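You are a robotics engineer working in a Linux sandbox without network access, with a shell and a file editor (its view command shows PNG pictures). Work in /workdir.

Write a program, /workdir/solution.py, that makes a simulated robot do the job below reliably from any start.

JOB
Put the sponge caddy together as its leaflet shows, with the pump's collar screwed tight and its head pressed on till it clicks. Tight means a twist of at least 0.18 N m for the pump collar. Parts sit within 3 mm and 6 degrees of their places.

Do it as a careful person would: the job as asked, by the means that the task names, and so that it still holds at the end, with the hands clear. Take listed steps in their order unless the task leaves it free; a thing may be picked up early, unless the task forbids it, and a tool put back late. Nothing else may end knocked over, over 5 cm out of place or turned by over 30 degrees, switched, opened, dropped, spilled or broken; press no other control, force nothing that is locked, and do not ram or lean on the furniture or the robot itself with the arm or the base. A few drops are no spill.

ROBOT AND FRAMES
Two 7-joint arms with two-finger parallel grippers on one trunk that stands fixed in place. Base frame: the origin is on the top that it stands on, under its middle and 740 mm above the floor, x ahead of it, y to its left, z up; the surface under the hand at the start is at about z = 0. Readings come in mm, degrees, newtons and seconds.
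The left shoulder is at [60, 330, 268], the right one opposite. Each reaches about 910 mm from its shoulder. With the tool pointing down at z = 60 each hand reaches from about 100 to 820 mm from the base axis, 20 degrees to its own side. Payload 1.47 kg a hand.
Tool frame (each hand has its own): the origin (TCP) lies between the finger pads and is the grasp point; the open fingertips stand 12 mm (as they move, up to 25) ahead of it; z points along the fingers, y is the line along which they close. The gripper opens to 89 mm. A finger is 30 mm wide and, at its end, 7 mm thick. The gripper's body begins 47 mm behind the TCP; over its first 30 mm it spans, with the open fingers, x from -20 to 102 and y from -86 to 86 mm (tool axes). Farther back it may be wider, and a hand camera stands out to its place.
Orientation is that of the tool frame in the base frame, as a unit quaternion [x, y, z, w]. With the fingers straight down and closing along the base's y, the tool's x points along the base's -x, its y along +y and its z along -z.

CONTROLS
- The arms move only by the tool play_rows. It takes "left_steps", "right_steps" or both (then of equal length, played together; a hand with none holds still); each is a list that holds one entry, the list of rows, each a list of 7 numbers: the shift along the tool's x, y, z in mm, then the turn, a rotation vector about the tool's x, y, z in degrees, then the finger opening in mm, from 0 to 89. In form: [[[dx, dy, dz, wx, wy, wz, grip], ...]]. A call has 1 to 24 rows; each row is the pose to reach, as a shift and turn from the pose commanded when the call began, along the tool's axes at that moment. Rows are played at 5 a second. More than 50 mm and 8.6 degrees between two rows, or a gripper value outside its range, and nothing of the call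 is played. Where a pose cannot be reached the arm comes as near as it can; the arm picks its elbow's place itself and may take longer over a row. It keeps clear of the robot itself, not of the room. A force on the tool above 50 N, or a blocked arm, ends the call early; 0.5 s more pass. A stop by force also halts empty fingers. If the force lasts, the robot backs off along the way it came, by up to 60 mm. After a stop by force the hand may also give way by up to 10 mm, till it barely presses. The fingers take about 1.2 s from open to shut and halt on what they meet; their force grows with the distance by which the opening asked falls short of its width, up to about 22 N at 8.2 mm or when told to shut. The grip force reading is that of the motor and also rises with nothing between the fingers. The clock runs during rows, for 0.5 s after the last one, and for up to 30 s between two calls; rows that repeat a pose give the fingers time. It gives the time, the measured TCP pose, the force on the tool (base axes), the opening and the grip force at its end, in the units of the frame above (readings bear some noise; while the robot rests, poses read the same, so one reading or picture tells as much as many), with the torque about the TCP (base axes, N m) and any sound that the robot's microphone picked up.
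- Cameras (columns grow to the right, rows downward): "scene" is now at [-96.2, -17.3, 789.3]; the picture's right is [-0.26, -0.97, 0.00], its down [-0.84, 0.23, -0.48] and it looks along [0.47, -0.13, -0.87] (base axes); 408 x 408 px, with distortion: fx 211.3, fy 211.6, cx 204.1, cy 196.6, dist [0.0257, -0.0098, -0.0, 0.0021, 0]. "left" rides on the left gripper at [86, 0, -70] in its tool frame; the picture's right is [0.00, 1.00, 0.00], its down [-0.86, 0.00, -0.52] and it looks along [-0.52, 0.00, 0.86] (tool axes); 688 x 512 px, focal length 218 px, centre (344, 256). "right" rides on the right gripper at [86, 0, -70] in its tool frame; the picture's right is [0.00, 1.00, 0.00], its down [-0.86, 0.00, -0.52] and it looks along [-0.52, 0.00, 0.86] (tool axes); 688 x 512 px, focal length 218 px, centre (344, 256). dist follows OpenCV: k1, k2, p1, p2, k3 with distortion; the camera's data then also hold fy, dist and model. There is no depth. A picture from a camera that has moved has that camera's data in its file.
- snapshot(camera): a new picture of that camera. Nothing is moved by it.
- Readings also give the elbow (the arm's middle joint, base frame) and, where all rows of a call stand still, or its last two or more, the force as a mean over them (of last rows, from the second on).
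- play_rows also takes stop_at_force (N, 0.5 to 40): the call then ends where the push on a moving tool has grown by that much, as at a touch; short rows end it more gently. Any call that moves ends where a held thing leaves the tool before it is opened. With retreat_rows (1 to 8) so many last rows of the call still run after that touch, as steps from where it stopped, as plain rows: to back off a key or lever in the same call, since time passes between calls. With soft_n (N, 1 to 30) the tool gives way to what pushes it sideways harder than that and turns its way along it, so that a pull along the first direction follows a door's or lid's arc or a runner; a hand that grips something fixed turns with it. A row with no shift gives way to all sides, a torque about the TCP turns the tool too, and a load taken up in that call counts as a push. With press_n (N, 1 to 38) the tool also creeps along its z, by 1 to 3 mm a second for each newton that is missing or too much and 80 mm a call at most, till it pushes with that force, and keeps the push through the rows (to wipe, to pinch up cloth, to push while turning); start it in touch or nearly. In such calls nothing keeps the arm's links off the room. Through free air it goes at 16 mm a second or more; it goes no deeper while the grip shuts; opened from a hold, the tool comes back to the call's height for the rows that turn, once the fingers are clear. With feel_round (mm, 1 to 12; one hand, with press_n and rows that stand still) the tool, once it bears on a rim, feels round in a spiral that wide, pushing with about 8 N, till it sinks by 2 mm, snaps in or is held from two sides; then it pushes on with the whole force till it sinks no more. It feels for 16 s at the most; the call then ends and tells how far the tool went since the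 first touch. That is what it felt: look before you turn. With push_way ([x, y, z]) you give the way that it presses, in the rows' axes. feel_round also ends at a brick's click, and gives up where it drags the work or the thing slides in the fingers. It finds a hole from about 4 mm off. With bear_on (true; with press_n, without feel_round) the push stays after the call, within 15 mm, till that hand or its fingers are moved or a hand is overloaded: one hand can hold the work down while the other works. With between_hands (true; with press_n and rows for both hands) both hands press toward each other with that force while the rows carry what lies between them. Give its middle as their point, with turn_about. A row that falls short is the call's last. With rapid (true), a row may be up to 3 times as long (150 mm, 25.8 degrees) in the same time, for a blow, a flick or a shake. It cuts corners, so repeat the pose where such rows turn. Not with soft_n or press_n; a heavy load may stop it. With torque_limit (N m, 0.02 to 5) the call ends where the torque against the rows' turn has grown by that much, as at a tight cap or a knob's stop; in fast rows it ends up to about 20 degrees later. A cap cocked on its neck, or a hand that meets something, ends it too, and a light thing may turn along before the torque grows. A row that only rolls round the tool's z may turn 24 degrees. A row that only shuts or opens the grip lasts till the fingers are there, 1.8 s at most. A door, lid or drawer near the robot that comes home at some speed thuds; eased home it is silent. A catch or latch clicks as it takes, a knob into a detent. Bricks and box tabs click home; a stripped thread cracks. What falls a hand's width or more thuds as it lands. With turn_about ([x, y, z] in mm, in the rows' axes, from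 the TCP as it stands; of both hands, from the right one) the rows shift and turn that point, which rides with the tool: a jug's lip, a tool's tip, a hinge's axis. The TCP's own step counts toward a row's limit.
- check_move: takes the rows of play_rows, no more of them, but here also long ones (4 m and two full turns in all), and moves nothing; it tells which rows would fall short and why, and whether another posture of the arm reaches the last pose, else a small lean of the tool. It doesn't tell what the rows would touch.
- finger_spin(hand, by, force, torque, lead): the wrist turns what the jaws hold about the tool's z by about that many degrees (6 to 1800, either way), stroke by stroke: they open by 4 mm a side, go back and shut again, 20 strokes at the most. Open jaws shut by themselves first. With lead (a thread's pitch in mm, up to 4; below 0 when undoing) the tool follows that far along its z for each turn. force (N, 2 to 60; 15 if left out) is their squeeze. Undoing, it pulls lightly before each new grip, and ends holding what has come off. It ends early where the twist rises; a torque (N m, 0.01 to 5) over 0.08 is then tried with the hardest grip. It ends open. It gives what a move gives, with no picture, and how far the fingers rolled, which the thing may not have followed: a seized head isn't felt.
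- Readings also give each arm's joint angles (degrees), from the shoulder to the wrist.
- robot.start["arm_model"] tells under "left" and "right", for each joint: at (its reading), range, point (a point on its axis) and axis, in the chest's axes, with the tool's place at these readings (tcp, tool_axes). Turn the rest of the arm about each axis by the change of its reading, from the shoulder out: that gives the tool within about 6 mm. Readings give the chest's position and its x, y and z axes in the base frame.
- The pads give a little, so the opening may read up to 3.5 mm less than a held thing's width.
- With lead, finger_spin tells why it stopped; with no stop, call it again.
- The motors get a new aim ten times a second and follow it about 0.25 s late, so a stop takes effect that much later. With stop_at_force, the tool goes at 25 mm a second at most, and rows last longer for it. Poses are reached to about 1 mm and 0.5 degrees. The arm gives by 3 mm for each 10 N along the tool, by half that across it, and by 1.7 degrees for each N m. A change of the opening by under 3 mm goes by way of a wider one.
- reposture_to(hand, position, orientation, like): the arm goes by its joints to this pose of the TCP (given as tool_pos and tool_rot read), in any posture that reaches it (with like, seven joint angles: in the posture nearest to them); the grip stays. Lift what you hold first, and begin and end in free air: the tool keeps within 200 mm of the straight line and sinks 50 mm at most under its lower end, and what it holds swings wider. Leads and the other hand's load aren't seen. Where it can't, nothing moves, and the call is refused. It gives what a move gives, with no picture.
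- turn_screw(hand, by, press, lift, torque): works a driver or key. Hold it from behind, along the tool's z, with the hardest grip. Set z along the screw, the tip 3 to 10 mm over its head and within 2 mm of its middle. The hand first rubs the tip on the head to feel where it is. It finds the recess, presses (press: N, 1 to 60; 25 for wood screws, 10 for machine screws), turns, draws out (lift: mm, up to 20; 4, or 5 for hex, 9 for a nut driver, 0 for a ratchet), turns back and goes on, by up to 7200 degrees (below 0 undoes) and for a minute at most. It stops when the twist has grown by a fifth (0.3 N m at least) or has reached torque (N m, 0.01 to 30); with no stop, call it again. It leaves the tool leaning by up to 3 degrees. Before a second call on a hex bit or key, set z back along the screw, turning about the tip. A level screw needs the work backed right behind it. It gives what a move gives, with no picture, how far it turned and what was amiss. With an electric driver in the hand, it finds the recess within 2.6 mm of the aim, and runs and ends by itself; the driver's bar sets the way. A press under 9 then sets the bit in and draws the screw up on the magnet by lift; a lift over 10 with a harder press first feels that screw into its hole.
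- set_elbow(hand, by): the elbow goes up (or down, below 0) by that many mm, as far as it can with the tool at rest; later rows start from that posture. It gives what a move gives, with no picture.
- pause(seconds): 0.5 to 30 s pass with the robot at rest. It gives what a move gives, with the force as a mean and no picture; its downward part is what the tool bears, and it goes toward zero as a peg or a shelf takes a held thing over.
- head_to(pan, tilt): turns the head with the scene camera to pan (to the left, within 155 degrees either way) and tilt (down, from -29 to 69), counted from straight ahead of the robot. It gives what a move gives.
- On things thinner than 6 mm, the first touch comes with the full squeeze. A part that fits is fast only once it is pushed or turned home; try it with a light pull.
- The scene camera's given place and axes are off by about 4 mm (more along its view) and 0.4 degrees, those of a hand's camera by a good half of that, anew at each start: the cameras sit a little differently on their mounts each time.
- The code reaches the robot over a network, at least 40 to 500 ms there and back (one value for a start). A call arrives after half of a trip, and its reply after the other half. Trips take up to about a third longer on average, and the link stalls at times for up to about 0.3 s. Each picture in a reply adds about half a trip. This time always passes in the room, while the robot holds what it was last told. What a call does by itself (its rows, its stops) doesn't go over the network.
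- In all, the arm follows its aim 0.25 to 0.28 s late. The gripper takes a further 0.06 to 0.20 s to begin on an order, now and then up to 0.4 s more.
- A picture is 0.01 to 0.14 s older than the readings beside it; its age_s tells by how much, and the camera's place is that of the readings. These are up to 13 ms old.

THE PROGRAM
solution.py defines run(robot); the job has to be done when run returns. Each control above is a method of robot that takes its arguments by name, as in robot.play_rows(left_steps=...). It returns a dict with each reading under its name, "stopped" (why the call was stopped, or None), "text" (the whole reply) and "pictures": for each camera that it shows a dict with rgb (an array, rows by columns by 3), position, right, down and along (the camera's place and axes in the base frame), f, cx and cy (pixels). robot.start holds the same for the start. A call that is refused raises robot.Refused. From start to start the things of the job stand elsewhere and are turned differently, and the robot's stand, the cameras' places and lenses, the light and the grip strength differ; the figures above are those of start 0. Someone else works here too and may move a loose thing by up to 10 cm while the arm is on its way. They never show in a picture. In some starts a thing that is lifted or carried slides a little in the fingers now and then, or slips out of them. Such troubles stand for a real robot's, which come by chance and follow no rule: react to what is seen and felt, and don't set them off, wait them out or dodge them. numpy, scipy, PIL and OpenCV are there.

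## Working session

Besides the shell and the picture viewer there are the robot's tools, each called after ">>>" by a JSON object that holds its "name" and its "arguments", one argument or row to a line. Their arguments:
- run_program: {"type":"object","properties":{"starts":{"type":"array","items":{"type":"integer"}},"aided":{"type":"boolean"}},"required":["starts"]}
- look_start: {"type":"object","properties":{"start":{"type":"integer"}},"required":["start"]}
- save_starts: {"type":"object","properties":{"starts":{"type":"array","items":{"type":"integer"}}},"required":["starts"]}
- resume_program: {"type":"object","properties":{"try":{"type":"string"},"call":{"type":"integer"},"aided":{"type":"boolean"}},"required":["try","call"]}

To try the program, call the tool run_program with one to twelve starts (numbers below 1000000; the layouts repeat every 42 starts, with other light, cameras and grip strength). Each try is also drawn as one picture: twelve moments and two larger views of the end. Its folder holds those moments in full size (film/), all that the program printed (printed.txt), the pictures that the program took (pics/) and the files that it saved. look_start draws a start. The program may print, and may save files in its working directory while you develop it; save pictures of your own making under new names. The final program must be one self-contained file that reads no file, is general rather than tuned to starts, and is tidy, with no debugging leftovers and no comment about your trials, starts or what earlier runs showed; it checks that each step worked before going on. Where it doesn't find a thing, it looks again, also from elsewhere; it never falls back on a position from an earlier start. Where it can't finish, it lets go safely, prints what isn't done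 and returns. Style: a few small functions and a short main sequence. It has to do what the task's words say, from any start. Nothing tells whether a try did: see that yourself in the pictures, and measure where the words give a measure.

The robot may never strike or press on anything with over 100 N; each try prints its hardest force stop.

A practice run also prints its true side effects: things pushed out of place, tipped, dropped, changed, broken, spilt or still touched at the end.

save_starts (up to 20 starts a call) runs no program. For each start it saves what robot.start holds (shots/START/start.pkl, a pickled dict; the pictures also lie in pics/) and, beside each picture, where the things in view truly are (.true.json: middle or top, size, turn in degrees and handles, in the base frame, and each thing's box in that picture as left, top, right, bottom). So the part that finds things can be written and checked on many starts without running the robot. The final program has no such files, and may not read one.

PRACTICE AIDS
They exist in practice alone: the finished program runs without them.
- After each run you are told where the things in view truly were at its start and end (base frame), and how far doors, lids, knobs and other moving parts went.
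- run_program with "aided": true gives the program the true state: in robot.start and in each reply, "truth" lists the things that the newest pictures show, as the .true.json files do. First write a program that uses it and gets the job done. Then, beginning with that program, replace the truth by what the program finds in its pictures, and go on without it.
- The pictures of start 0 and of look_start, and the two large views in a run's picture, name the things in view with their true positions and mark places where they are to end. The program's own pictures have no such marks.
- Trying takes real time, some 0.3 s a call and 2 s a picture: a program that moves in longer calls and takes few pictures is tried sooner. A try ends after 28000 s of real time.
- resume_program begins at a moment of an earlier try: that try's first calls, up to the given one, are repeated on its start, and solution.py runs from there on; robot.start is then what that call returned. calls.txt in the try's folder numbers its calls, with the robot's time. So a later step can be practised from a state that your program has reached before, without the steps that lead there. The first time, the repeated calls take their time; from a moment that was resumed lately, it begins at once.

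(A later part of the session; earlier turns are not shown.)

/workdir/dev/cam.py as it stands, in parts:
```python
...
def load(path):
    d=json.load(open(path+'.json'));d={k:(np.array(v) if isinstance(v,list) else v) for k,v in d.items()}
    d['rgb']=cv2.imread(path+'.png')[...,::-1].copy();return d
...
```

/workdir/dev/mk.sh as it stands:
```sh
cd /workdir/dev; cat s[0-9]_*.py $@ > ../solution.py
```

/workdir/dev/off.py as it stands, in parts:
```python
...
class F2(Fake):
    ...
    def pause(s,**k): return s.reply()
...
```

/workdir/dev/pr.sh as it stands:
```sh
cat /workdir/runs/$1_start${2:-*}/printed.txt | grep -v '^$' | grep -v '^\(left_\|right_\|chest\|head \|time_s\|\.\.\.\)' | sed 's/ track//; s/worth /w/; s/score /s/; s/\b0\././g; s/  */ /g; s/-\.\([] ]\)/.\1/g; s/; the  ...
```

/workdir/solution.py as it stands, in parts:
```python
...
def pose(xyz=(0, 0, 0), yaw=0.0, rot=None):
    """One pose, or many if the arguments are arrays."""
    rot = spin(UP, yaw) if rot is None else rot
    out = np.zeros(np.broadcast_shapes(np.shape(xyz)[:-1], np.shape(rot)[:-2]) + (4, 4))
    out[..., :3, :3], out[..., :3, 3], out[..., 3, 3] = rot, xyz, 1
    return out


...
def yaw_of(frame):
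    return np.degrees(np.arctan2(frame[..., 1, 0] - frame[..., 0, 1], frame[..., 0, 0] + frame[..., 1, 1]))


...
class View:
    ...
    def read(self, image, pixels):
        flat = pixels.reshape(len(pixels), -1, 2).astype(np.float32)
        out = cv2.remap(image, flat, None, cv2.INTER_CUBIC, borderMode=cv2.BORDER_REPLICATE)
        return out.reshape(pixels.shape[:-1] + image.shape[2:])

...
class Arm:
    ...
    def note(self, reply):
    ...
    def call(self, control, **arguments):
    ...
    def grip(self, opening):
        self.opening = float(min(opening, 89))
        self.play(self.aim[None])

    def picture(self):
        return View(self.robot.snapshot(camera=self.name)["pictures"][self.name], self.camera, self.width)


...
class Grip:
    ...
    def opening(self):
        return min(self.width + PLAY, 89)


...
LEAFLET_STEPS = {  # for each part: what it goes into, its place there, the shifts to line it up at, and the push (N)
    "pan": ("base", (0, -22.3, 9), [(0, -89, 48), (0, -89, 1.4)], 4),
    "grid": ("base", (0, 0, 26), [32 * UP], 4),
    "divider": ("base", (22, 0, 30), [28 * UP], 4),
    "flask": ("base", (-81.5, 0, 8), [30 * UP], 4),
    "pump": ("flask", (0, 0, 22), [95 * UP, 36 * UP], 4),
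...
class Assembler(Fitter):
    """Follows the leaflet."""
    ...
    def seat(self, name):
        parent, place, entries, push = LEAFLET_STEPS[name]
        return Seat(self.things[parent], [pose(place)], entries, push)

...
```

```bash
cd /workdir; bash dev/pr.sh 026 9 150 | grep -v '^\[[0-9]*\] base' | tail -n +18 | head -150
```

```text
site [ 372. -226.] -100.0 [ 1. .2 .9 .1 .1 .1 -1.2 .4 .5 .4 .4]
plan base left grip .0 cost .6 (0, [58, 41, 0, 89, 0, 50, 7], 0) (0, [64, 39, 0, 92, 0, 49, 144], 0)
gripped base 13.9 [-.3 -.1 -.6]
the base slipped out of the fingers; trying again
the left hand did not get where it should: the held thing left the tool
[14]search base .63 [[.0, .0, 1.0], [367.1, -212.5, .0]]
plan base left grip .0 cost 1.1 (0, [57, 40, 0, 90, 0, 50, 6], 0) (0, [64, 39, 0, 92, 0, 49, 144], 0)
gripped base 13.9 [-.5 -.1 .1]
insert base [ .7 -.2 3.2] [ 1.1 -.2 -6.8] True 
insert base [-.5 -.7 -.1] [-.5 .7 -3.1] True 
===== pan
set aside pan
plan pan right grip .0 cost 2.4 (0, [-38, -9, 0, 168, 0, 21, -123], 0) (0, [49, -16, 0, 175, 0, 22, 109], 0)
[22] pan w1.00 [.63 .46 .38] s0.54 [.6 .6 . ] [ . . .]
gripped pan 13.8 [ .5 -.7 1.3]
[23] pan w0.95 [.61 .44 .27] s0.44 [-.1 -.1 -.2] [ .1 .4 -.1]
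[24] pan w0.95 [.62 .44 .3 ] s0.43 [ .2 . . ] [. .1 .1]
insert pan [.5 .4 .1] [ .7 -.3 .1] True 
[25] pan w1.00 [.6 .54 .49] s0.62 [.8 .4 . ] [. . .]
plan pan left grip .0 cost 1.4 (0, [71, 25, 0, 121, 0, 35, 11], 0) (0, [66, 38, 0, 97, 0, 45, 56], 0)
[26] pan w1.00 [.65 .58 .54] s0.60 [-.1 .5 . ] [. . .2]
gripped pan 14.1 [ . .2 -.1]
[28] pan w0.95 [.48 .58 .33] s0.54 [ .4 -.9 -1.3] [ .2 -.6 -.2]
[30] pan w0.98 [.63 .58 .4 ] s0.52 [-.2 .2 .2] [-.1 .1 .1]
[32] pan w0.98 [.63 .47 .42] s0.52 [. . .] [. .5 . ]
insert pan [-26. 3.8 1.3] [-.6 -.2 1. ] True 
felt [ .8 -.3 5.3] [-1. .2 1.3] {'stopped': 'it sank and bears again, or is held from two sides, 'the left tool went since the first touch': [13.5, -1
insert pan [ .8 . .1] [-.1 .7 .4] True 
[34] pan w0.70 [.63 .56 .46] s0.62 [-.2 .4 -.6] [. -.1 . ]
===== grid
plan grid right grip .0 cost .9 (0, [-14, 5, 0, 149, 0, 25, -10], 0) (0, [18, -7, 0, 157, 0, 29, 28], 0)
[35] grid w1.00 [.67 .61 .56] s0.77 [. .1 . ] [. . -.1]
gripped grid 12.1 [-.5 -.2 .1]
[37] grid w0.78 [.7 .62 .58] s0.50 [-.4 .1 -.3] [. .2 -.1]
[39] grid w0.78 [.71 .64 .46] s0.44 [ .1 . .2] [ . .1 . ]
insert grid [-.5 .2 .1] [-.3 .1 -.1] True 
[41] grid w0.70 [.62 .51 .44] s0.70 [. .5 -.3] [-.1 -.5 . ]
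===== divider
plan divider right grip .6 cost 1.2 (2, [-11, 15, 0, 128, -3, 36, -26], 0) (0, [15, -15, 0, 158, 0, 37, 25], 0)
[42] divider w0.81 [.58 .55 .52] s0.70 [ .8 .2 . ] [. . .4]
gripped divider 4.2 [ .6 . -.2]
[44] divider w0.56 [.67 .64 .55] s0.61 [. .1 . ] [-.2 .1 .2]
[46] divider w0.56 [.64 .67 .6 ] s0.64 [-1.8 -.1 -2.9] [-.9 .8 -.1]
insert divider [ .4 -.2 3.4] [-.3 -.5 1.2] True 
felt [-1.4 -1.8 2.6] [-3. -.8 6.4] {'stopped': None, 'the right tool went since the first touch': [-1.8, -2.0, -.5]}
insert divider [-.2 . 2.7] [-1.6 . .3] True 
felt [-2.3 -4.4 2.7] [ .4 -.9 5.6] {'stopped': None, 'the right tool went since the first touch': [-2.4, -4.6, -.3]}
insert divider [-.2 -.4 2.8] [2.2 . .5] True 
[48] divider w0.61 [.63 .67 .62] s0.76 [-2.3 -.2 .6] [ .5 -3.7 -.1]
[50] divider w0.55 [.68 .67 .57] s0.77 [-.3 -.1 . ] [ .1 -.3 . ]
insert divider [-1.2 .3 23.4] [-.8 -.2 1.2] True 
felt [-1.1 1.1 22.4] [1. .5 4.5] {'stopped': None, 'the right tool went since the first touch': [-.2, .9, -.6]}
insert divider [-.8 -.2 22.3] [-1.1 -.6 2. ] True 
felt [-4. 1.3 3.9] [-.4 -.2 -.2] {'stopped': 'it sank and bears again, or is held from two sides, 'the right tool went since the first touch': [-4.0, 
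insert divider [.1 . 3.8] [-.4 -.3 .2] True 
[52] divider w0.53 [.64 .61 .47] s0.71 [ .1 -.1 . ] [ . . .]
[54] divider w0.53 [.68 .63 .56] s0.73 [-.1 . . ] [ .1 -.1 .1]
insert divider [ .2 . 22.1] [-.6 -.3 1.4] True 
felt [-.5 .8 21.1] [ .5 -1.9 4.1] {'stopped': None, 'the right tool went since the first touch': [-.2, .6, -.7]}
insert divider [-.5 -.2 20.5] [-.3 .3 -.8] True 
felt [-5. -2.3 18.7] [-.1 -.4 4.2] {'stopped': None, 'the right tool went since the first touch': [-4.7, -3.1, -1.5]}
insert divider [ .2 .1 18.8] [ 1.6 -1.2 1.1] True 
the divider does not go in; trying again
[56] divider w0.53 [.75 .69 .62] s0.75 [-.1 .1 . ] [. . .1]
[58] divider w0.53 [.71 .66 .56] s0.76 [-.1 .1 . ] [.1 . . ]
insert divider [ .4 .3 19.7] [-.4 -.4 .7] True 
felt [-3.3 1.5 18.5] [-2.3 -2.1 5.9] {'stopped': None, 'the right tool went since the first touch': [-3.4, .9, -.9]}
insert divider [-.2 .4 18.1] [-.7 -.1 .2] True 
felt [-3.5 1.6 6.4] [ .4 .5 -.2] {'stopped': 'it sank and bears again, or is held from two sides, 'the right tool went since the first touch': [-3.9, 
insert divider [ . . 5.9] [ 1.9 -.3 -1.7] True 
[60] divider w0.53 [.65 .62 .59] s0.67 [ .3 -.1 . ] [ .1 .3 . ]
[62] divider w0.55 [.63 .63 .62] s0.77 [2. .1 1.1] [.3 4.2 . ]
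insert divider [-.4 .2 19.6] [-.2 .8 .1] True 
felt [-2.3 .7 1.5] [ 1. -.1 . ] {'stopped': 'it sank and bears again, or is held from two sides, 'the right tool went since the first touch': [-1.9, .
insert divider [. .1 1.5] [-.5 .2 .7] True 
[64] divider w0.84 [.67 .65 .63] s0.70 [-.3 -.1 . ] [. . .1]
===== flask
plan flask right grip .0 cost .5 (0, [56, -6, 0, 151, 0, 35, 4], 0) (0, [28, -5, 0, 148, 0, 37, -3], 0)
[65] flask w1.00 [.63 .57 .52] s0.72 [ .5 -.7 . ] [. . .]
gripped flask 51.5 [ .6 -.5 1.2]
[67] flask w0.89 [.63 .57 .51] s0.67 [-.1 .3 .2] [ . -.3 . ]
[69] flask w0.91 [.66 .56 .47] s0.68 [. -.1 .1] [.1 .1 . ]
insert flask [-.2 -.5 -.5] [.6 .8 .2] True 
[71] flask w0.78 [.64 .58 .54] s0.72 [-.6 .2 -.5] [ .1 .3 . ]
===== pump
plan pump right grip .0 cost .3 (1, [31, 22, 0, 105, -1, 52, -1], 0) (0, [28, -12, 0, 144, 0, 49, -3], 0)
[72] pump w0.66 [.57 .51 .47] s0.71 [ . -.7 . ] [ . . .]
gripped pump 15.9 [.6 .2 1.1]
[74] flask w0.75 [.49 .27 .41] s0.67 [-.1 -.4 . ] [. . .]
[75] pump w0.70 [.56 .56 .41] s0.31 [.5 .2 .5] [ .2 -.4 . ]
the pump is hard to see in the fingers
[77] flask w0.73 [.51 .45 .43] s0.67 [ .1 -.3 . ] [. . .]
[78] pump w0.70 [.54 .58 .54] s0.44 [-1.5 .3 3.9] [ .2 -.1 . ]
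[80] flask w0.70 [.6 .54 .49] s0.63 [ .2 -.1 . ] [ . . .]
[81] pump w0.55 [.58 .51 .48] s0.35 [-.2 .1 . ] [ .1 -.4 . ]
the pump is hard to see in the fingers
insert pump [ . .2 -1.2] [-.6 -.2 .6] True 
[83] flask w0.64 [.58 .53 .28] s0.66 [.3 .1 . ] [ . . .]
[84] pump w0.66 [.56 .55 .51] s0.65 [.3 .2 . ] [-.3 .4 . ]
===== collar
plan collar left grip .0 cost .6 (0, [76, 19, 0, 130, 0, 31, 2], 0) (0, [56, 27, 0, 96, 0, 57, -3], 0)
[85] collar w1.00 [.55 .5 .44] s0.67 [. .4 . ] [. . .]
gripped collar 35.2 [.8 .7 .2]
[87] pump w0.59 [.54 .48 .39] s0.54 [.6 .6 . ] [. . .]
[88] collar w0.75 [.67 .62 .57] s0.64 [ .1 -.2 -.1] [ . -.1 . ]
[90] pump w0.45 [.56 .33 .47] s0.57 [.3 .4 . ] [. . .]
[91] collar w0.75 [.7 .62 .57] s0.60 [. -.1 -.2] [. . .]
[93] pump w0.33 [.54 .45 .44] s0.49 [ . . .] [ . . .]
[94] collar w0.70 [.74 .65 .62] s0.65 [-.1 -.2 -.3] [. .1 . ]
insert collar [-.4 -1. .8] [.5 .9 .7] True 
[96] pump w0.41 [.36 .53 .49] s0.48 [-.7 -1.3 . ] [. . .]
[97] collar w0.72 [.59 .58 .38] s0.65 [ .2 -.1 .9] [-.1 .1 . ]
screw 1.9 left [ 67. 25. . 121. -98. 41. -42.] [ 28. -11. . 145. . 47. 42.] 0
[98] flask w0.44 [.5 .46 .4 ] s0.66 [ .7 -.6 . ] [ . . .]
[99] collar w0.73 [.57 .49 .46] s0.66 [-1.3 .3 . ] [ . . .]
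spin {'stopped': 'the twist at the wrist rose to the torque asked for', 'fingers rolled': 41.0, 'strokes': 2} [ 387.4 -169. 142.4] [.06 .09 .11] 52.3
===== head
plan head left grip .0 cost .8 (0, [72, 5, 0, 151, 0, 24, 103], 0) (0, [56, 25, 0, 93, 0, 63, -123], 0)
[100] head w1.00 [.66 .59 .54] s0.75 [ .1 1. . ] [. . -.6]
gripped head 26.8 [-1.4 .5 .8]
[102] pump w0.56 [.48 .48 .44] s0.49 [-.7 1.1 . ] [. . .]
[103] head w0.84 [.59 .52 .45] s0.66 [.2 .3 .1] [. -.7 -.2]
[105] pump w0.42 [.45 .4 .28] s0.49 [.4 .2 . ] [. . .]
[106] head w0.84 [.58 .51 .5 ] s0.64 [-.1 .1 -.2] [. -.1 -.1]
insert head [ 1.5 -2.7 .3] [-2.5 2.8 17.1] False snap
[108] pump w0.16 [.2 .23 .2 ] s0.46 [3.3 5.1 . ] [. . .]
[109] head w1.00 [.19 .54 .5 ] s0.67 [-2.2 -5.8 -4.1] [-2.4 .7 .4]
the head does not sit right; trying again
plan head left grip .0 cost 1.1 (3, [55, 24, 0, 95, 2, 59, -125], 0) (0, [55, 24, 0, 94, 0, 62, -124], 0)
[110] head w1.00 [.58 .52 .49] s0.72 [.1 . . ] [. . .2]
gripped head 27.0 [ .2 -.6 .5]
[112] pump w0.58 [.27 .23 .28] s0.40 [31.1 1.5 .1] [ .1 .1 . ]
[113] head w0.84 [.45 .56 .46] s0.58 [ 1.5 .3 -3.3] [-.7 -1.7 .3]
stopped before entry [ .1 -.1 27.6] [ .1 -.1 .8]
[115] pump w0.56 [.21 .26 .34] s0.33 [27.8 .2 . ] [-.1 -.1 . ]
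[116] head w0.86 [.57 .53 .49] s0.57 [ .1 . -.1] [. .2 . ]
stopped before entry [ . -1. 27.2] [1.3 .1 1.6]
[118] pump w0.56 [.24 .25 .35] s0.36 [27.9 1.4 .1] [ . .2 . ]
[119] head w0.84 [.59 .53 .49] s0.55 [ .2 -.2 -.2] [. .1 .1]
stopped before entry [-.9 .2 27.8] [ .2 -.1 1.3]
the head does not go in; trying again
there is no place to set the head down; trying again
[121] pump w0.56 [.21 .27 .36] s0.42 [28. .9 . ] [ . . .]
[122] head w0.88 [.6 .52 .43] s0.55 [ .2 -.1 .1] [. .1 . ]
stopped before entry [-.4 .8 27.9] [-.5 -.6 .3]
[124] pump w0.56 [.24 .26 .23] s0.11 [-1.4 -.6 . ] [. . .]
[125] head w0.89 [.59 .52 .49] s0.57 [-.3 .2 -.3] [. -.1 -.2]
stopped before entry [-.8 -1.4 28.4] [-.1 -.1 .3]
[127] pump w0.58 [.24 .23 .25] s0.28 [27.6 1.6 -.1] [. -.1 . ]
[128] head w0.89 [.62 .53 .51] s0.57 [. . .] [. . -.1]
```

```bash
cd /workdir; grep -n -B6 -A6 finger_spin runs/026_start9/calls.txt | cut -c1-60 | tr '\n' ';'; echo; grep -B3 -A3 finger_spin runs/026_start21/calls.txt | tr '\n' ';'; echo
cat > dev/res.py <<'EOF'


# ---- dev resume harness
def _resume(robot, d, k, opening={}):
    import os
    d='/workdir/runs/'+d;s=int(d.split('start')[-1])
    st=_pk.load(open(d+'/start.pkl' if os.path.exists(d+'/start.pkl') else f'/workdir/shots/{s}/start.pkl','rb'))
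    class R:
        start=st;Refused=robot.Refused
        def __getattr__(self,n): return getattr(robot,n)
    cell=Assembler(R())
    e=_pk.load(open(f'{d}/e{k:03d}.pkl' if isinstance(k,int) else f'{d}/{k}.pkl','rb'))['after']
    r=robot.pause(seconds=0.5)
    for arm in cell.arms:
        arm.note(r);arm.camera.error=e['errors'][arm.name].copy();arm.opening=opening.get(arm.name,e.get('openings',{}).get(arm.name,89.0))
        arm.parked=np.abs(arm.posture-cell.parking[arm]).max()<4
    for n,(p,f) in e['poses'].items():
        t=cell.things[n];t.pose,t.fitted=p,f
        if f and n in LEAFLET_STEPS:
            t.seat=cell.seat(n);t.seat.parent.contents+=(t,)
    return cell
EOF
cat > dev/p6.py <<'EOF'


def run(robot):
    cell=_resume(robot,'026_start9',99,dict(left=0.0,right=46.0))
    a,h=cell.right,cell.left
    def say(t): print(t,a.tool[:3,3].round(1),round(yaw_of(a.tool@pose(rot=np.diag([1,-1,-1.]))),1),a.force,a.torque,a.width,'|',h.force,h.torque,h.width,a.said)
    say('begin');print(cell.things['collar'].pose[:3,3],cell.things['flask'].pose[:3,3])
    a.picture();h.picture()
    a.grip(0);say('grip')
    a.picture();h.picture()
    a.grip(46)
    for k in range(5):
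        a.call('finger_spin',hand='right',by=900,force=15,torque=0.3,lead=3);say('spin');print(a.text[:600] if k==0 else '')
        h.picture()
    print('.'*1500)
EOF
bash dev/mk.sh rec.py res.py p6.py; python -c "import ast;ast.parse(open('/workdir/solution.py').read())"
```

```text
288-288 648.6 s reposture_to;289-289 649.9 s play_rows;290-290 651.1 s play_rows;291-291 651.2 s snapshot;292-292 652.9 s play_rows;293-293 655.4 s play_rows;294:294 670.3 s finger_spin;295-295 671.3 s play_rows;296-296 673.4 s play_rows;297-297 676.6 s reposture_to;298-298 677.8 s play_rows;299-299 679.1 s play_rows;300-300 681.1 s play_rows;
327 748.6 s snapshot;328 750.5 s play_rows;329 753.1 s play_rows;330 820.2 s finger_spin;331 821.8 s play_rows;332 824.0 s play_rows;333 828.0 s reposture_to;
```

>>> {"name": "resume_program", "arguments": {
  "try": "026_start9",
  "call": 293
}}

```text
start 9: the program ran to its end; ended at 771 s after 17 calls; force stops 0; side effects: caddy bottle is still touched; caddy collar is still touched; picture: runs/027_start9/film.png
truly, at the start (base frame, mm): caddy base middle [352.0, -225.0, 27.0], turned 129.0 degrees; drip pan middle [284.0, -454.0, 11.0], turned -6.0 degrees; drain grid middle [421.0, -418.0, 16.0], turned -93.0 degrees; sponge divider middle [523.0, -428.0, 30.0], turned -73.0 degrees; soap flask middle [260.0, -37.0, 56.0], turned -168.0 degrees; pump unit middle [538.0, -46.0, 76.0], turned -89.0 degrees; brush pot middle [388.0, -6.0, 24.0], turned -70.0 degrees; knob brush middle [522.0, 76.0, 40.0], turned 51.0 degrees; rail bow middle [517.0, -224.0, 75.0], turned -89.0 degrees; pump collar middle [175.0, -122.0, 10.0], turned -171.0 degrees; pump head middle [162.0, -23.0, 11.0], turned -149.0 degrees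; turned pump stand middle [538.0, -46.0, 50.0], turned -89.0 degrees; scrap tray middle [305.0, 150.0, 11.0], turned 0.0 degrees; slotted block middle [523.0, -428.0, 11.0], turned -73.0 degrees; long drilled block middle [518.0, -224.0, 17.0], turned -89.0 degrees; leaflet middle [684.0, -259.0, 133.0], turned -91.0 degrees
truly, at the end (base frame, mm): caddy base middle [369.0, -231.0, 27.0], turned -104.0 degrees; drip pan middle [347.0, -225.0, 19.0], turned -104.0 degrees; drain grid middle [368.0, -231.0, 42.0], turned -104.0 degrees; sponge divider middle [361.0, -253.0, 55.0], turned -104.0 degrees; soap flask middle [389.0, -153.0, 65.0], turned 167.0 degrees; brush pot middle [388.0, -6.0, 24.0], turned -70.0 degrees; knob brush middle [522.0, 76.0, 40.0], turned 51.0 degrees; rail bow middle [517.0, -224.0, 75.0], turned -89.0 degrees; pump collar middle [390.0, -154.0, 119.0], turned 99.0 degrees; pump head middle [162.0, -23.0, 11.0], turned -149.0 degrees; long drilled block middle [518.0, -224.0, 17.0], turned -89.0 degrees; turned pump stand middle [538.0, -46.0, 50.0], turned -89.0 degrees; leaflet middle [684.0, -259.0, 133.0], turned -91.0 degrees; slotted block middle [523.0, -430.0, 11.0], turned -73.0 degrees; scrap tray middle [305.0, 150.0, 11.0], turned 0.0 degrees
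825, -0.566, 0.004, 0.002]
right_contact_force: [3.3, 0.7, -2.7]
right_mean force: [2.55, 0.35, -1.32]
right_wrist_torque: [-0.03, -0.15, -0.04]
right_gripper_width: 52.0
right_gripper_
spin [ 386.8 -188.5  145. ] -117.2 [-1.2 -1.3  0.9] [-0.01  0.03  0.06] 0.0 | [-0.1 -0.1  0.8] [0.06 0.07 0.  ] 51.1 {'stopped': 'the grip shut on nothing', 'fingers rolled': 1.0, 'strokes': 1}

spin [ 386.8 -188.5  145. ] -117.2 [-1.3  0.3 -0.3] [-0.02  0.05  0.04] 0.0 | [-0.1 -0.1  0.8] [0.06 0.07 0.  ] 51.1 {'stopped': 'the jaws are shut, and hold nothing', 'fingers rolled': 0.0, 'strokes': 0}

spin [ 386.8 -188.5  145. ] -117.2 [-0.4 -0.6  0.4] [-0.01  0.02  0.03] 0.0 | [-0.1 -0.1  0.8] [0.06 0.07 0.  ] 51.1 {'stopped': 'the jaws are shut, and hold nothing', 'fingers rolled': 0.0, 'strokes': 0}

spin [ 386.8 -188.5  145. ] -117.2 [-1.8 -0.5  0.2] [-0.01  0.01  0.  ] 0.0 | [-0.1 -0.1  0.8] [0.06 0.07 0.  ] 51.1 {'stopped': 'the jaws are shut, and hold nothing', 'fingers rolled': 0.0, 'strokes': 0}

.........................................................................................................................................................................................................................................................................................................................................................................................................................................................................................................................................................................................................................................................................................................................................................................................................................................................................................................................................................................................................................................................................................................................................................................................................................................................................................................................................................................................................................................................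...................................................................................................
```

```bash
cd /workdir; head -c 2600 runs/027_start9/printed.txt | grep -v '^\(left_\|right_\|chest\|head \|time_s\)' | cut -c1-260; ls runs/027_start9/pics | grep png; python - <<'EOF'
import cv2,glob,numpy as np
fs=sorted(glob.glob('/workdir/runs/027_start9/pics/*.png'))
fs=[f for f in fs if 'scene' not in f][-9:]
ims=[cv2.resize(cv2.imread(f)[120:420,194:494],None,fx=1.5,fy=1.5,interpolation=cv2.INTER_CUBIC) for f in fs[:6]]
for im,f in zip(ims,fs): cv2.putText(im,f.split('/')[-1],(5,20),0,0.6,(0,255,255),2)
cv2.imwrite('/workdir/dev/a.png',np.vstack([np.hstack(ims[:3]),np.hstack(ims[3:])]))
EOF
```

```text
begin [ 387.9 -154.2  139.8] -13.6 [-0.2 -0.1  0.1] [ 0.   -0.02  0.04] 45.4 | [-0.1 -0.1  0.8] [0.06 0.07 0.  ] 51.1 {'stopped': None}
[ 388.22926248 -154.78498928  112.96927287] [ 389.31837735 -154.74948871    7.99958565]
grip [ 387.9 -154.4  139.9] -13.6 [-0.4 -0.4 -0.5] [-0.05  0.04 -0.01] 35.5 | [-0.1 -0.1  0.8] [0.06 0.07 0.  ] 51.1 {'stopped': None, "right joints allow a turn about the tool's z of": [140.0, -220.0]}
spin [ 388.7 -155.2  138.2] -68.9 [ 3.3  0.7 -2.7] [-0.03 -0.15 -0.04] 52.0 | [-0.1 -0.1  0.8] [0.06 0.07 0.  ] 51.1 {'stopped': None, 'fingers rolled': 454.0, 'strokes': 8}
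spin [ 386.8 -188.5  145. ] -117.2 [-1.2 -1.3  0.9] [-0.01  0.03  0.06] 0.0 | [-0.1 -0.1  0.8] [0.06 0.07 0.  ] 51.1 {'stopped': 'the grip shut on nothing', 'fingers rolled': 1.0, 'strokes': 1}

spin [ 386.8 -188.5  145. ] -117.2 [-1.3  0.3 -0.3] [-0.02  0.05  0.04] 0.0 | [-0.1 -0.1  0.8] [0.06 0.07 0.  ] 51.1 {'stopped': 'the jaws are shut, and hold nothing', 'fingers rolled': 0.0, 'strokes': 0}

spin [ 386.8 -188.5  145. ] -117.2 [-0.4 -0.6  0.4] [-0.01  0.02  0.03] 0.0 | [-0.1 -0.1  0.8] [0.06 0.07 0.  ] 51.1 {'stopped': 'the jaws are shut, and hold nothing', 'fingers rolled': 0.0, 'strokes': 0}

spin [ 386.8 -188.5  145. ] -117.2 [-1.8 -0.5  0.2] [-0.01  0.01  0.  ] 0.0 | [-0.1 -0.1  0.8] [0.06 0.07 0.  ] 51.1 {'stopped': 'the jaws are shut, and hold nothing', 'fingers rolled': 0.0, 'strokes': 0}

....................................................................................................................................................................................................................................................................
335_right.png
336_left.png
338_right.png
339_left.png
343_left.png
345_left.png
347_left.png
350_left.png
352_left.png
```

View /workdir/dev/a.png

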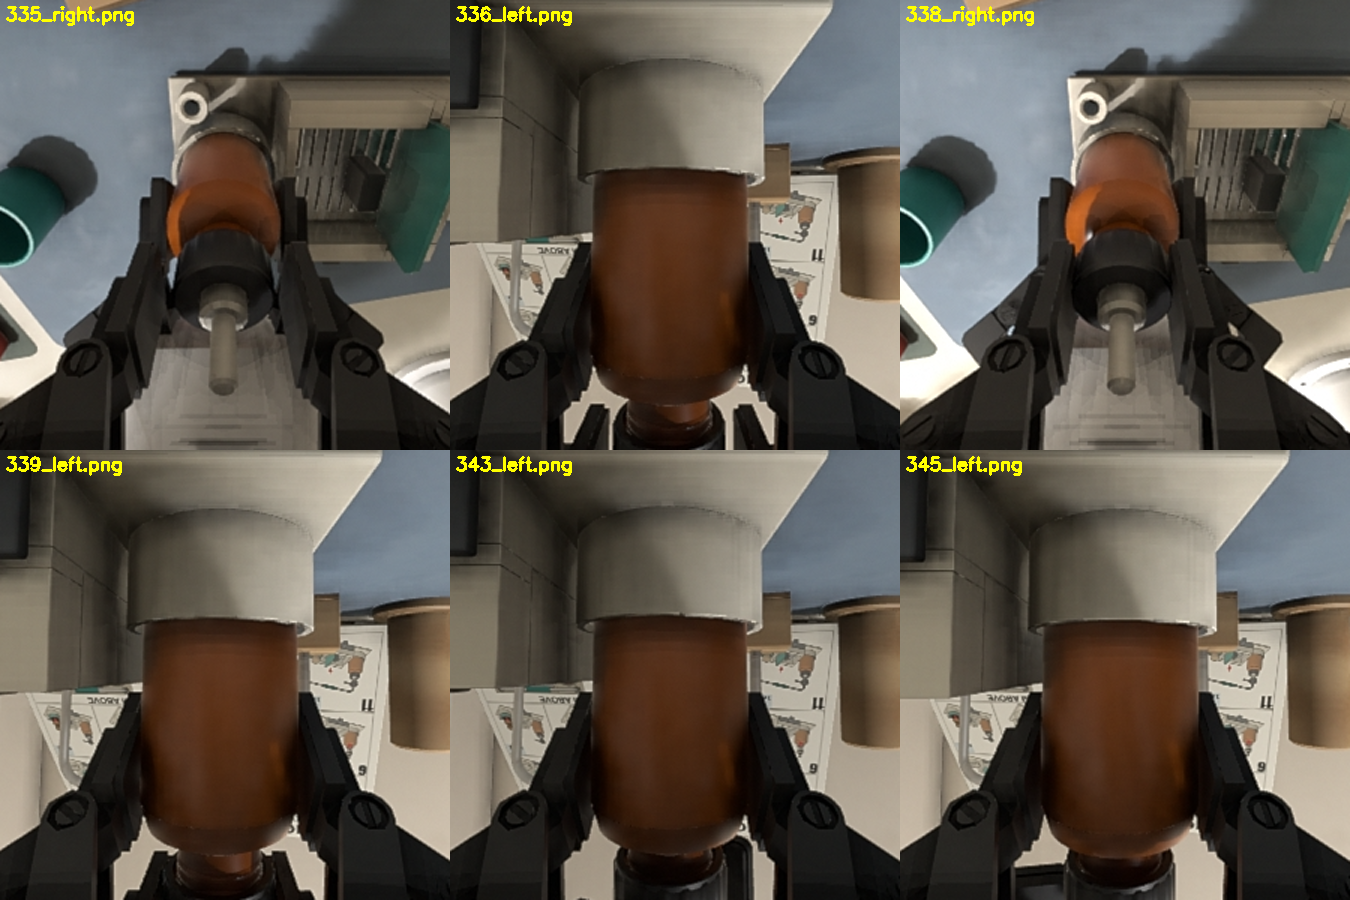

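```bash
cd /workdir
cat dev/off.py dev/offall.sh; wc -l dev/fake.py
```

```text
"""whole job on the kinematic stand-in with perfect sight"""
import os
os.environ['OMP_NUM_THREADS']=os.environ['OPENBLAS_NUM_THREADS']='1'
import dv
from fake import *
import io,contextlib,traceback
class F2(Fake):
    want=30
    def play_rows(s,**kw):
        r=super().play_rows(**kw)
        for h in s.w:
            if s.w[h]==0: s.w[h]=s.held.setdefault(h,s.want)
            elif h+'_steps' in kw: s.held.pop(h,None)
        r=s.reply()
        if 'torque_limit' in kw: 
            for h in s.w: r[h+'_wrist_torque']=np.array([0,0,0.4])
        return r
    def finger_spin(s,**k): return dict(s.reply(),text='')
    def pause(s,**k): return s.reply()
Scene.track=lambda *a,**k: True
Arm.picture=lambda s: None
_take=Fitter.take
def take(self,thing,plan): self.left.robot.want=plan.grip.width;return _take(self,thing,plan)
Fitter.take=take
def layout(s):
    TP=true_poses(s);M=room(s)
    TP.setdefault('pan',M@pose((-170,-230,0),30))
    for p,(h,z) in HOLDERS.items(): TP.setdefault(h,shifted(TP[p],-z*UP))
    c=[(t['centre'],t['yaw']) for cam in('scene','left','right') for t in json.load(open(f'/workdir/shots/{s}/pics/000_{cam}.true.json'))['things'] if t['name']=='leaflet' and apply(inv(M),t['centre'])[0,1]<300]
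    c=pose((*c[0][0][:2],0),c[0][1]) if c else M@pose((292,0,0),-90)
    TP['leaflet']=c@pose((0,-92,0))@LEAFLET.rests[1];TP['tray']=M@pose((-85,395,0))
    return TP
def stock(self):
    for n,f in layout(self.left.robot.s).items(): self.things[n].pose=f
Cell.take_stock=stock
def one(s,verbose=False):
    f=F2(s);f.s=s;f.held={};buf=io.StringIO();t=time.time();res='ok'
    try:
        with contextlib.redirect_stdout(buf): run(f)
    except Failed as e: res='FAILED '+str(e)
    except Exception: res='CRASH '+' | '.join(l.strip() for l in traceback.format_exc().split('\n') if l.startswith('  File') or 'Error' in l)[-260:]
    L=buf.getvalue().split('\n');open(f'/tmp/off_{s}.txt','w').write(buf.getvalue())
    if verbose: print('\n'.join(l for l in L if l.strip() and not l.startswith(('    settle','gripped','insert'))))
    step='';ev=['SITES%d'%sum(l.startswith('site') for l in L)]+['MOVED']*any(l.startswith('plan base') for l in L)
    for l in L:
        if l.startswith('====='): step=l[6:]
        elif l.startswith('set aside'): ev.append(f'{step}>{l[10:]}')
        elif 'LIMIT' in l: ev.append(step+':LIMIT')
        elif 'trying again' in l: ev.append(step+':'+l[:-14][-28:])
        elif 'not done' in l.lower(): res=l
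    costs=[float(l.split('cost ')[1].split()[0]) for l in L if l.startswith('plan')]
    print(s,res,step if res!='ok' else '',f'{time.time()-t:.0f}s',f.n,'maxcost',max(costs,default=0),list(dict.fromkeys(ev))[:8],flush=True)
if __name__=='__main__':
    v='-v' in sys.argv
    for s in [int(a) for a in sys.argv[1:] if a!='-v']: one(s,v)
cd /workdir/dev; L=${@:-$(seq 0 41)}; echo $L | xargs -n 3 -P 2 python3 off.py | sort -n | cut -c1-230
24 dev/fake.py
```

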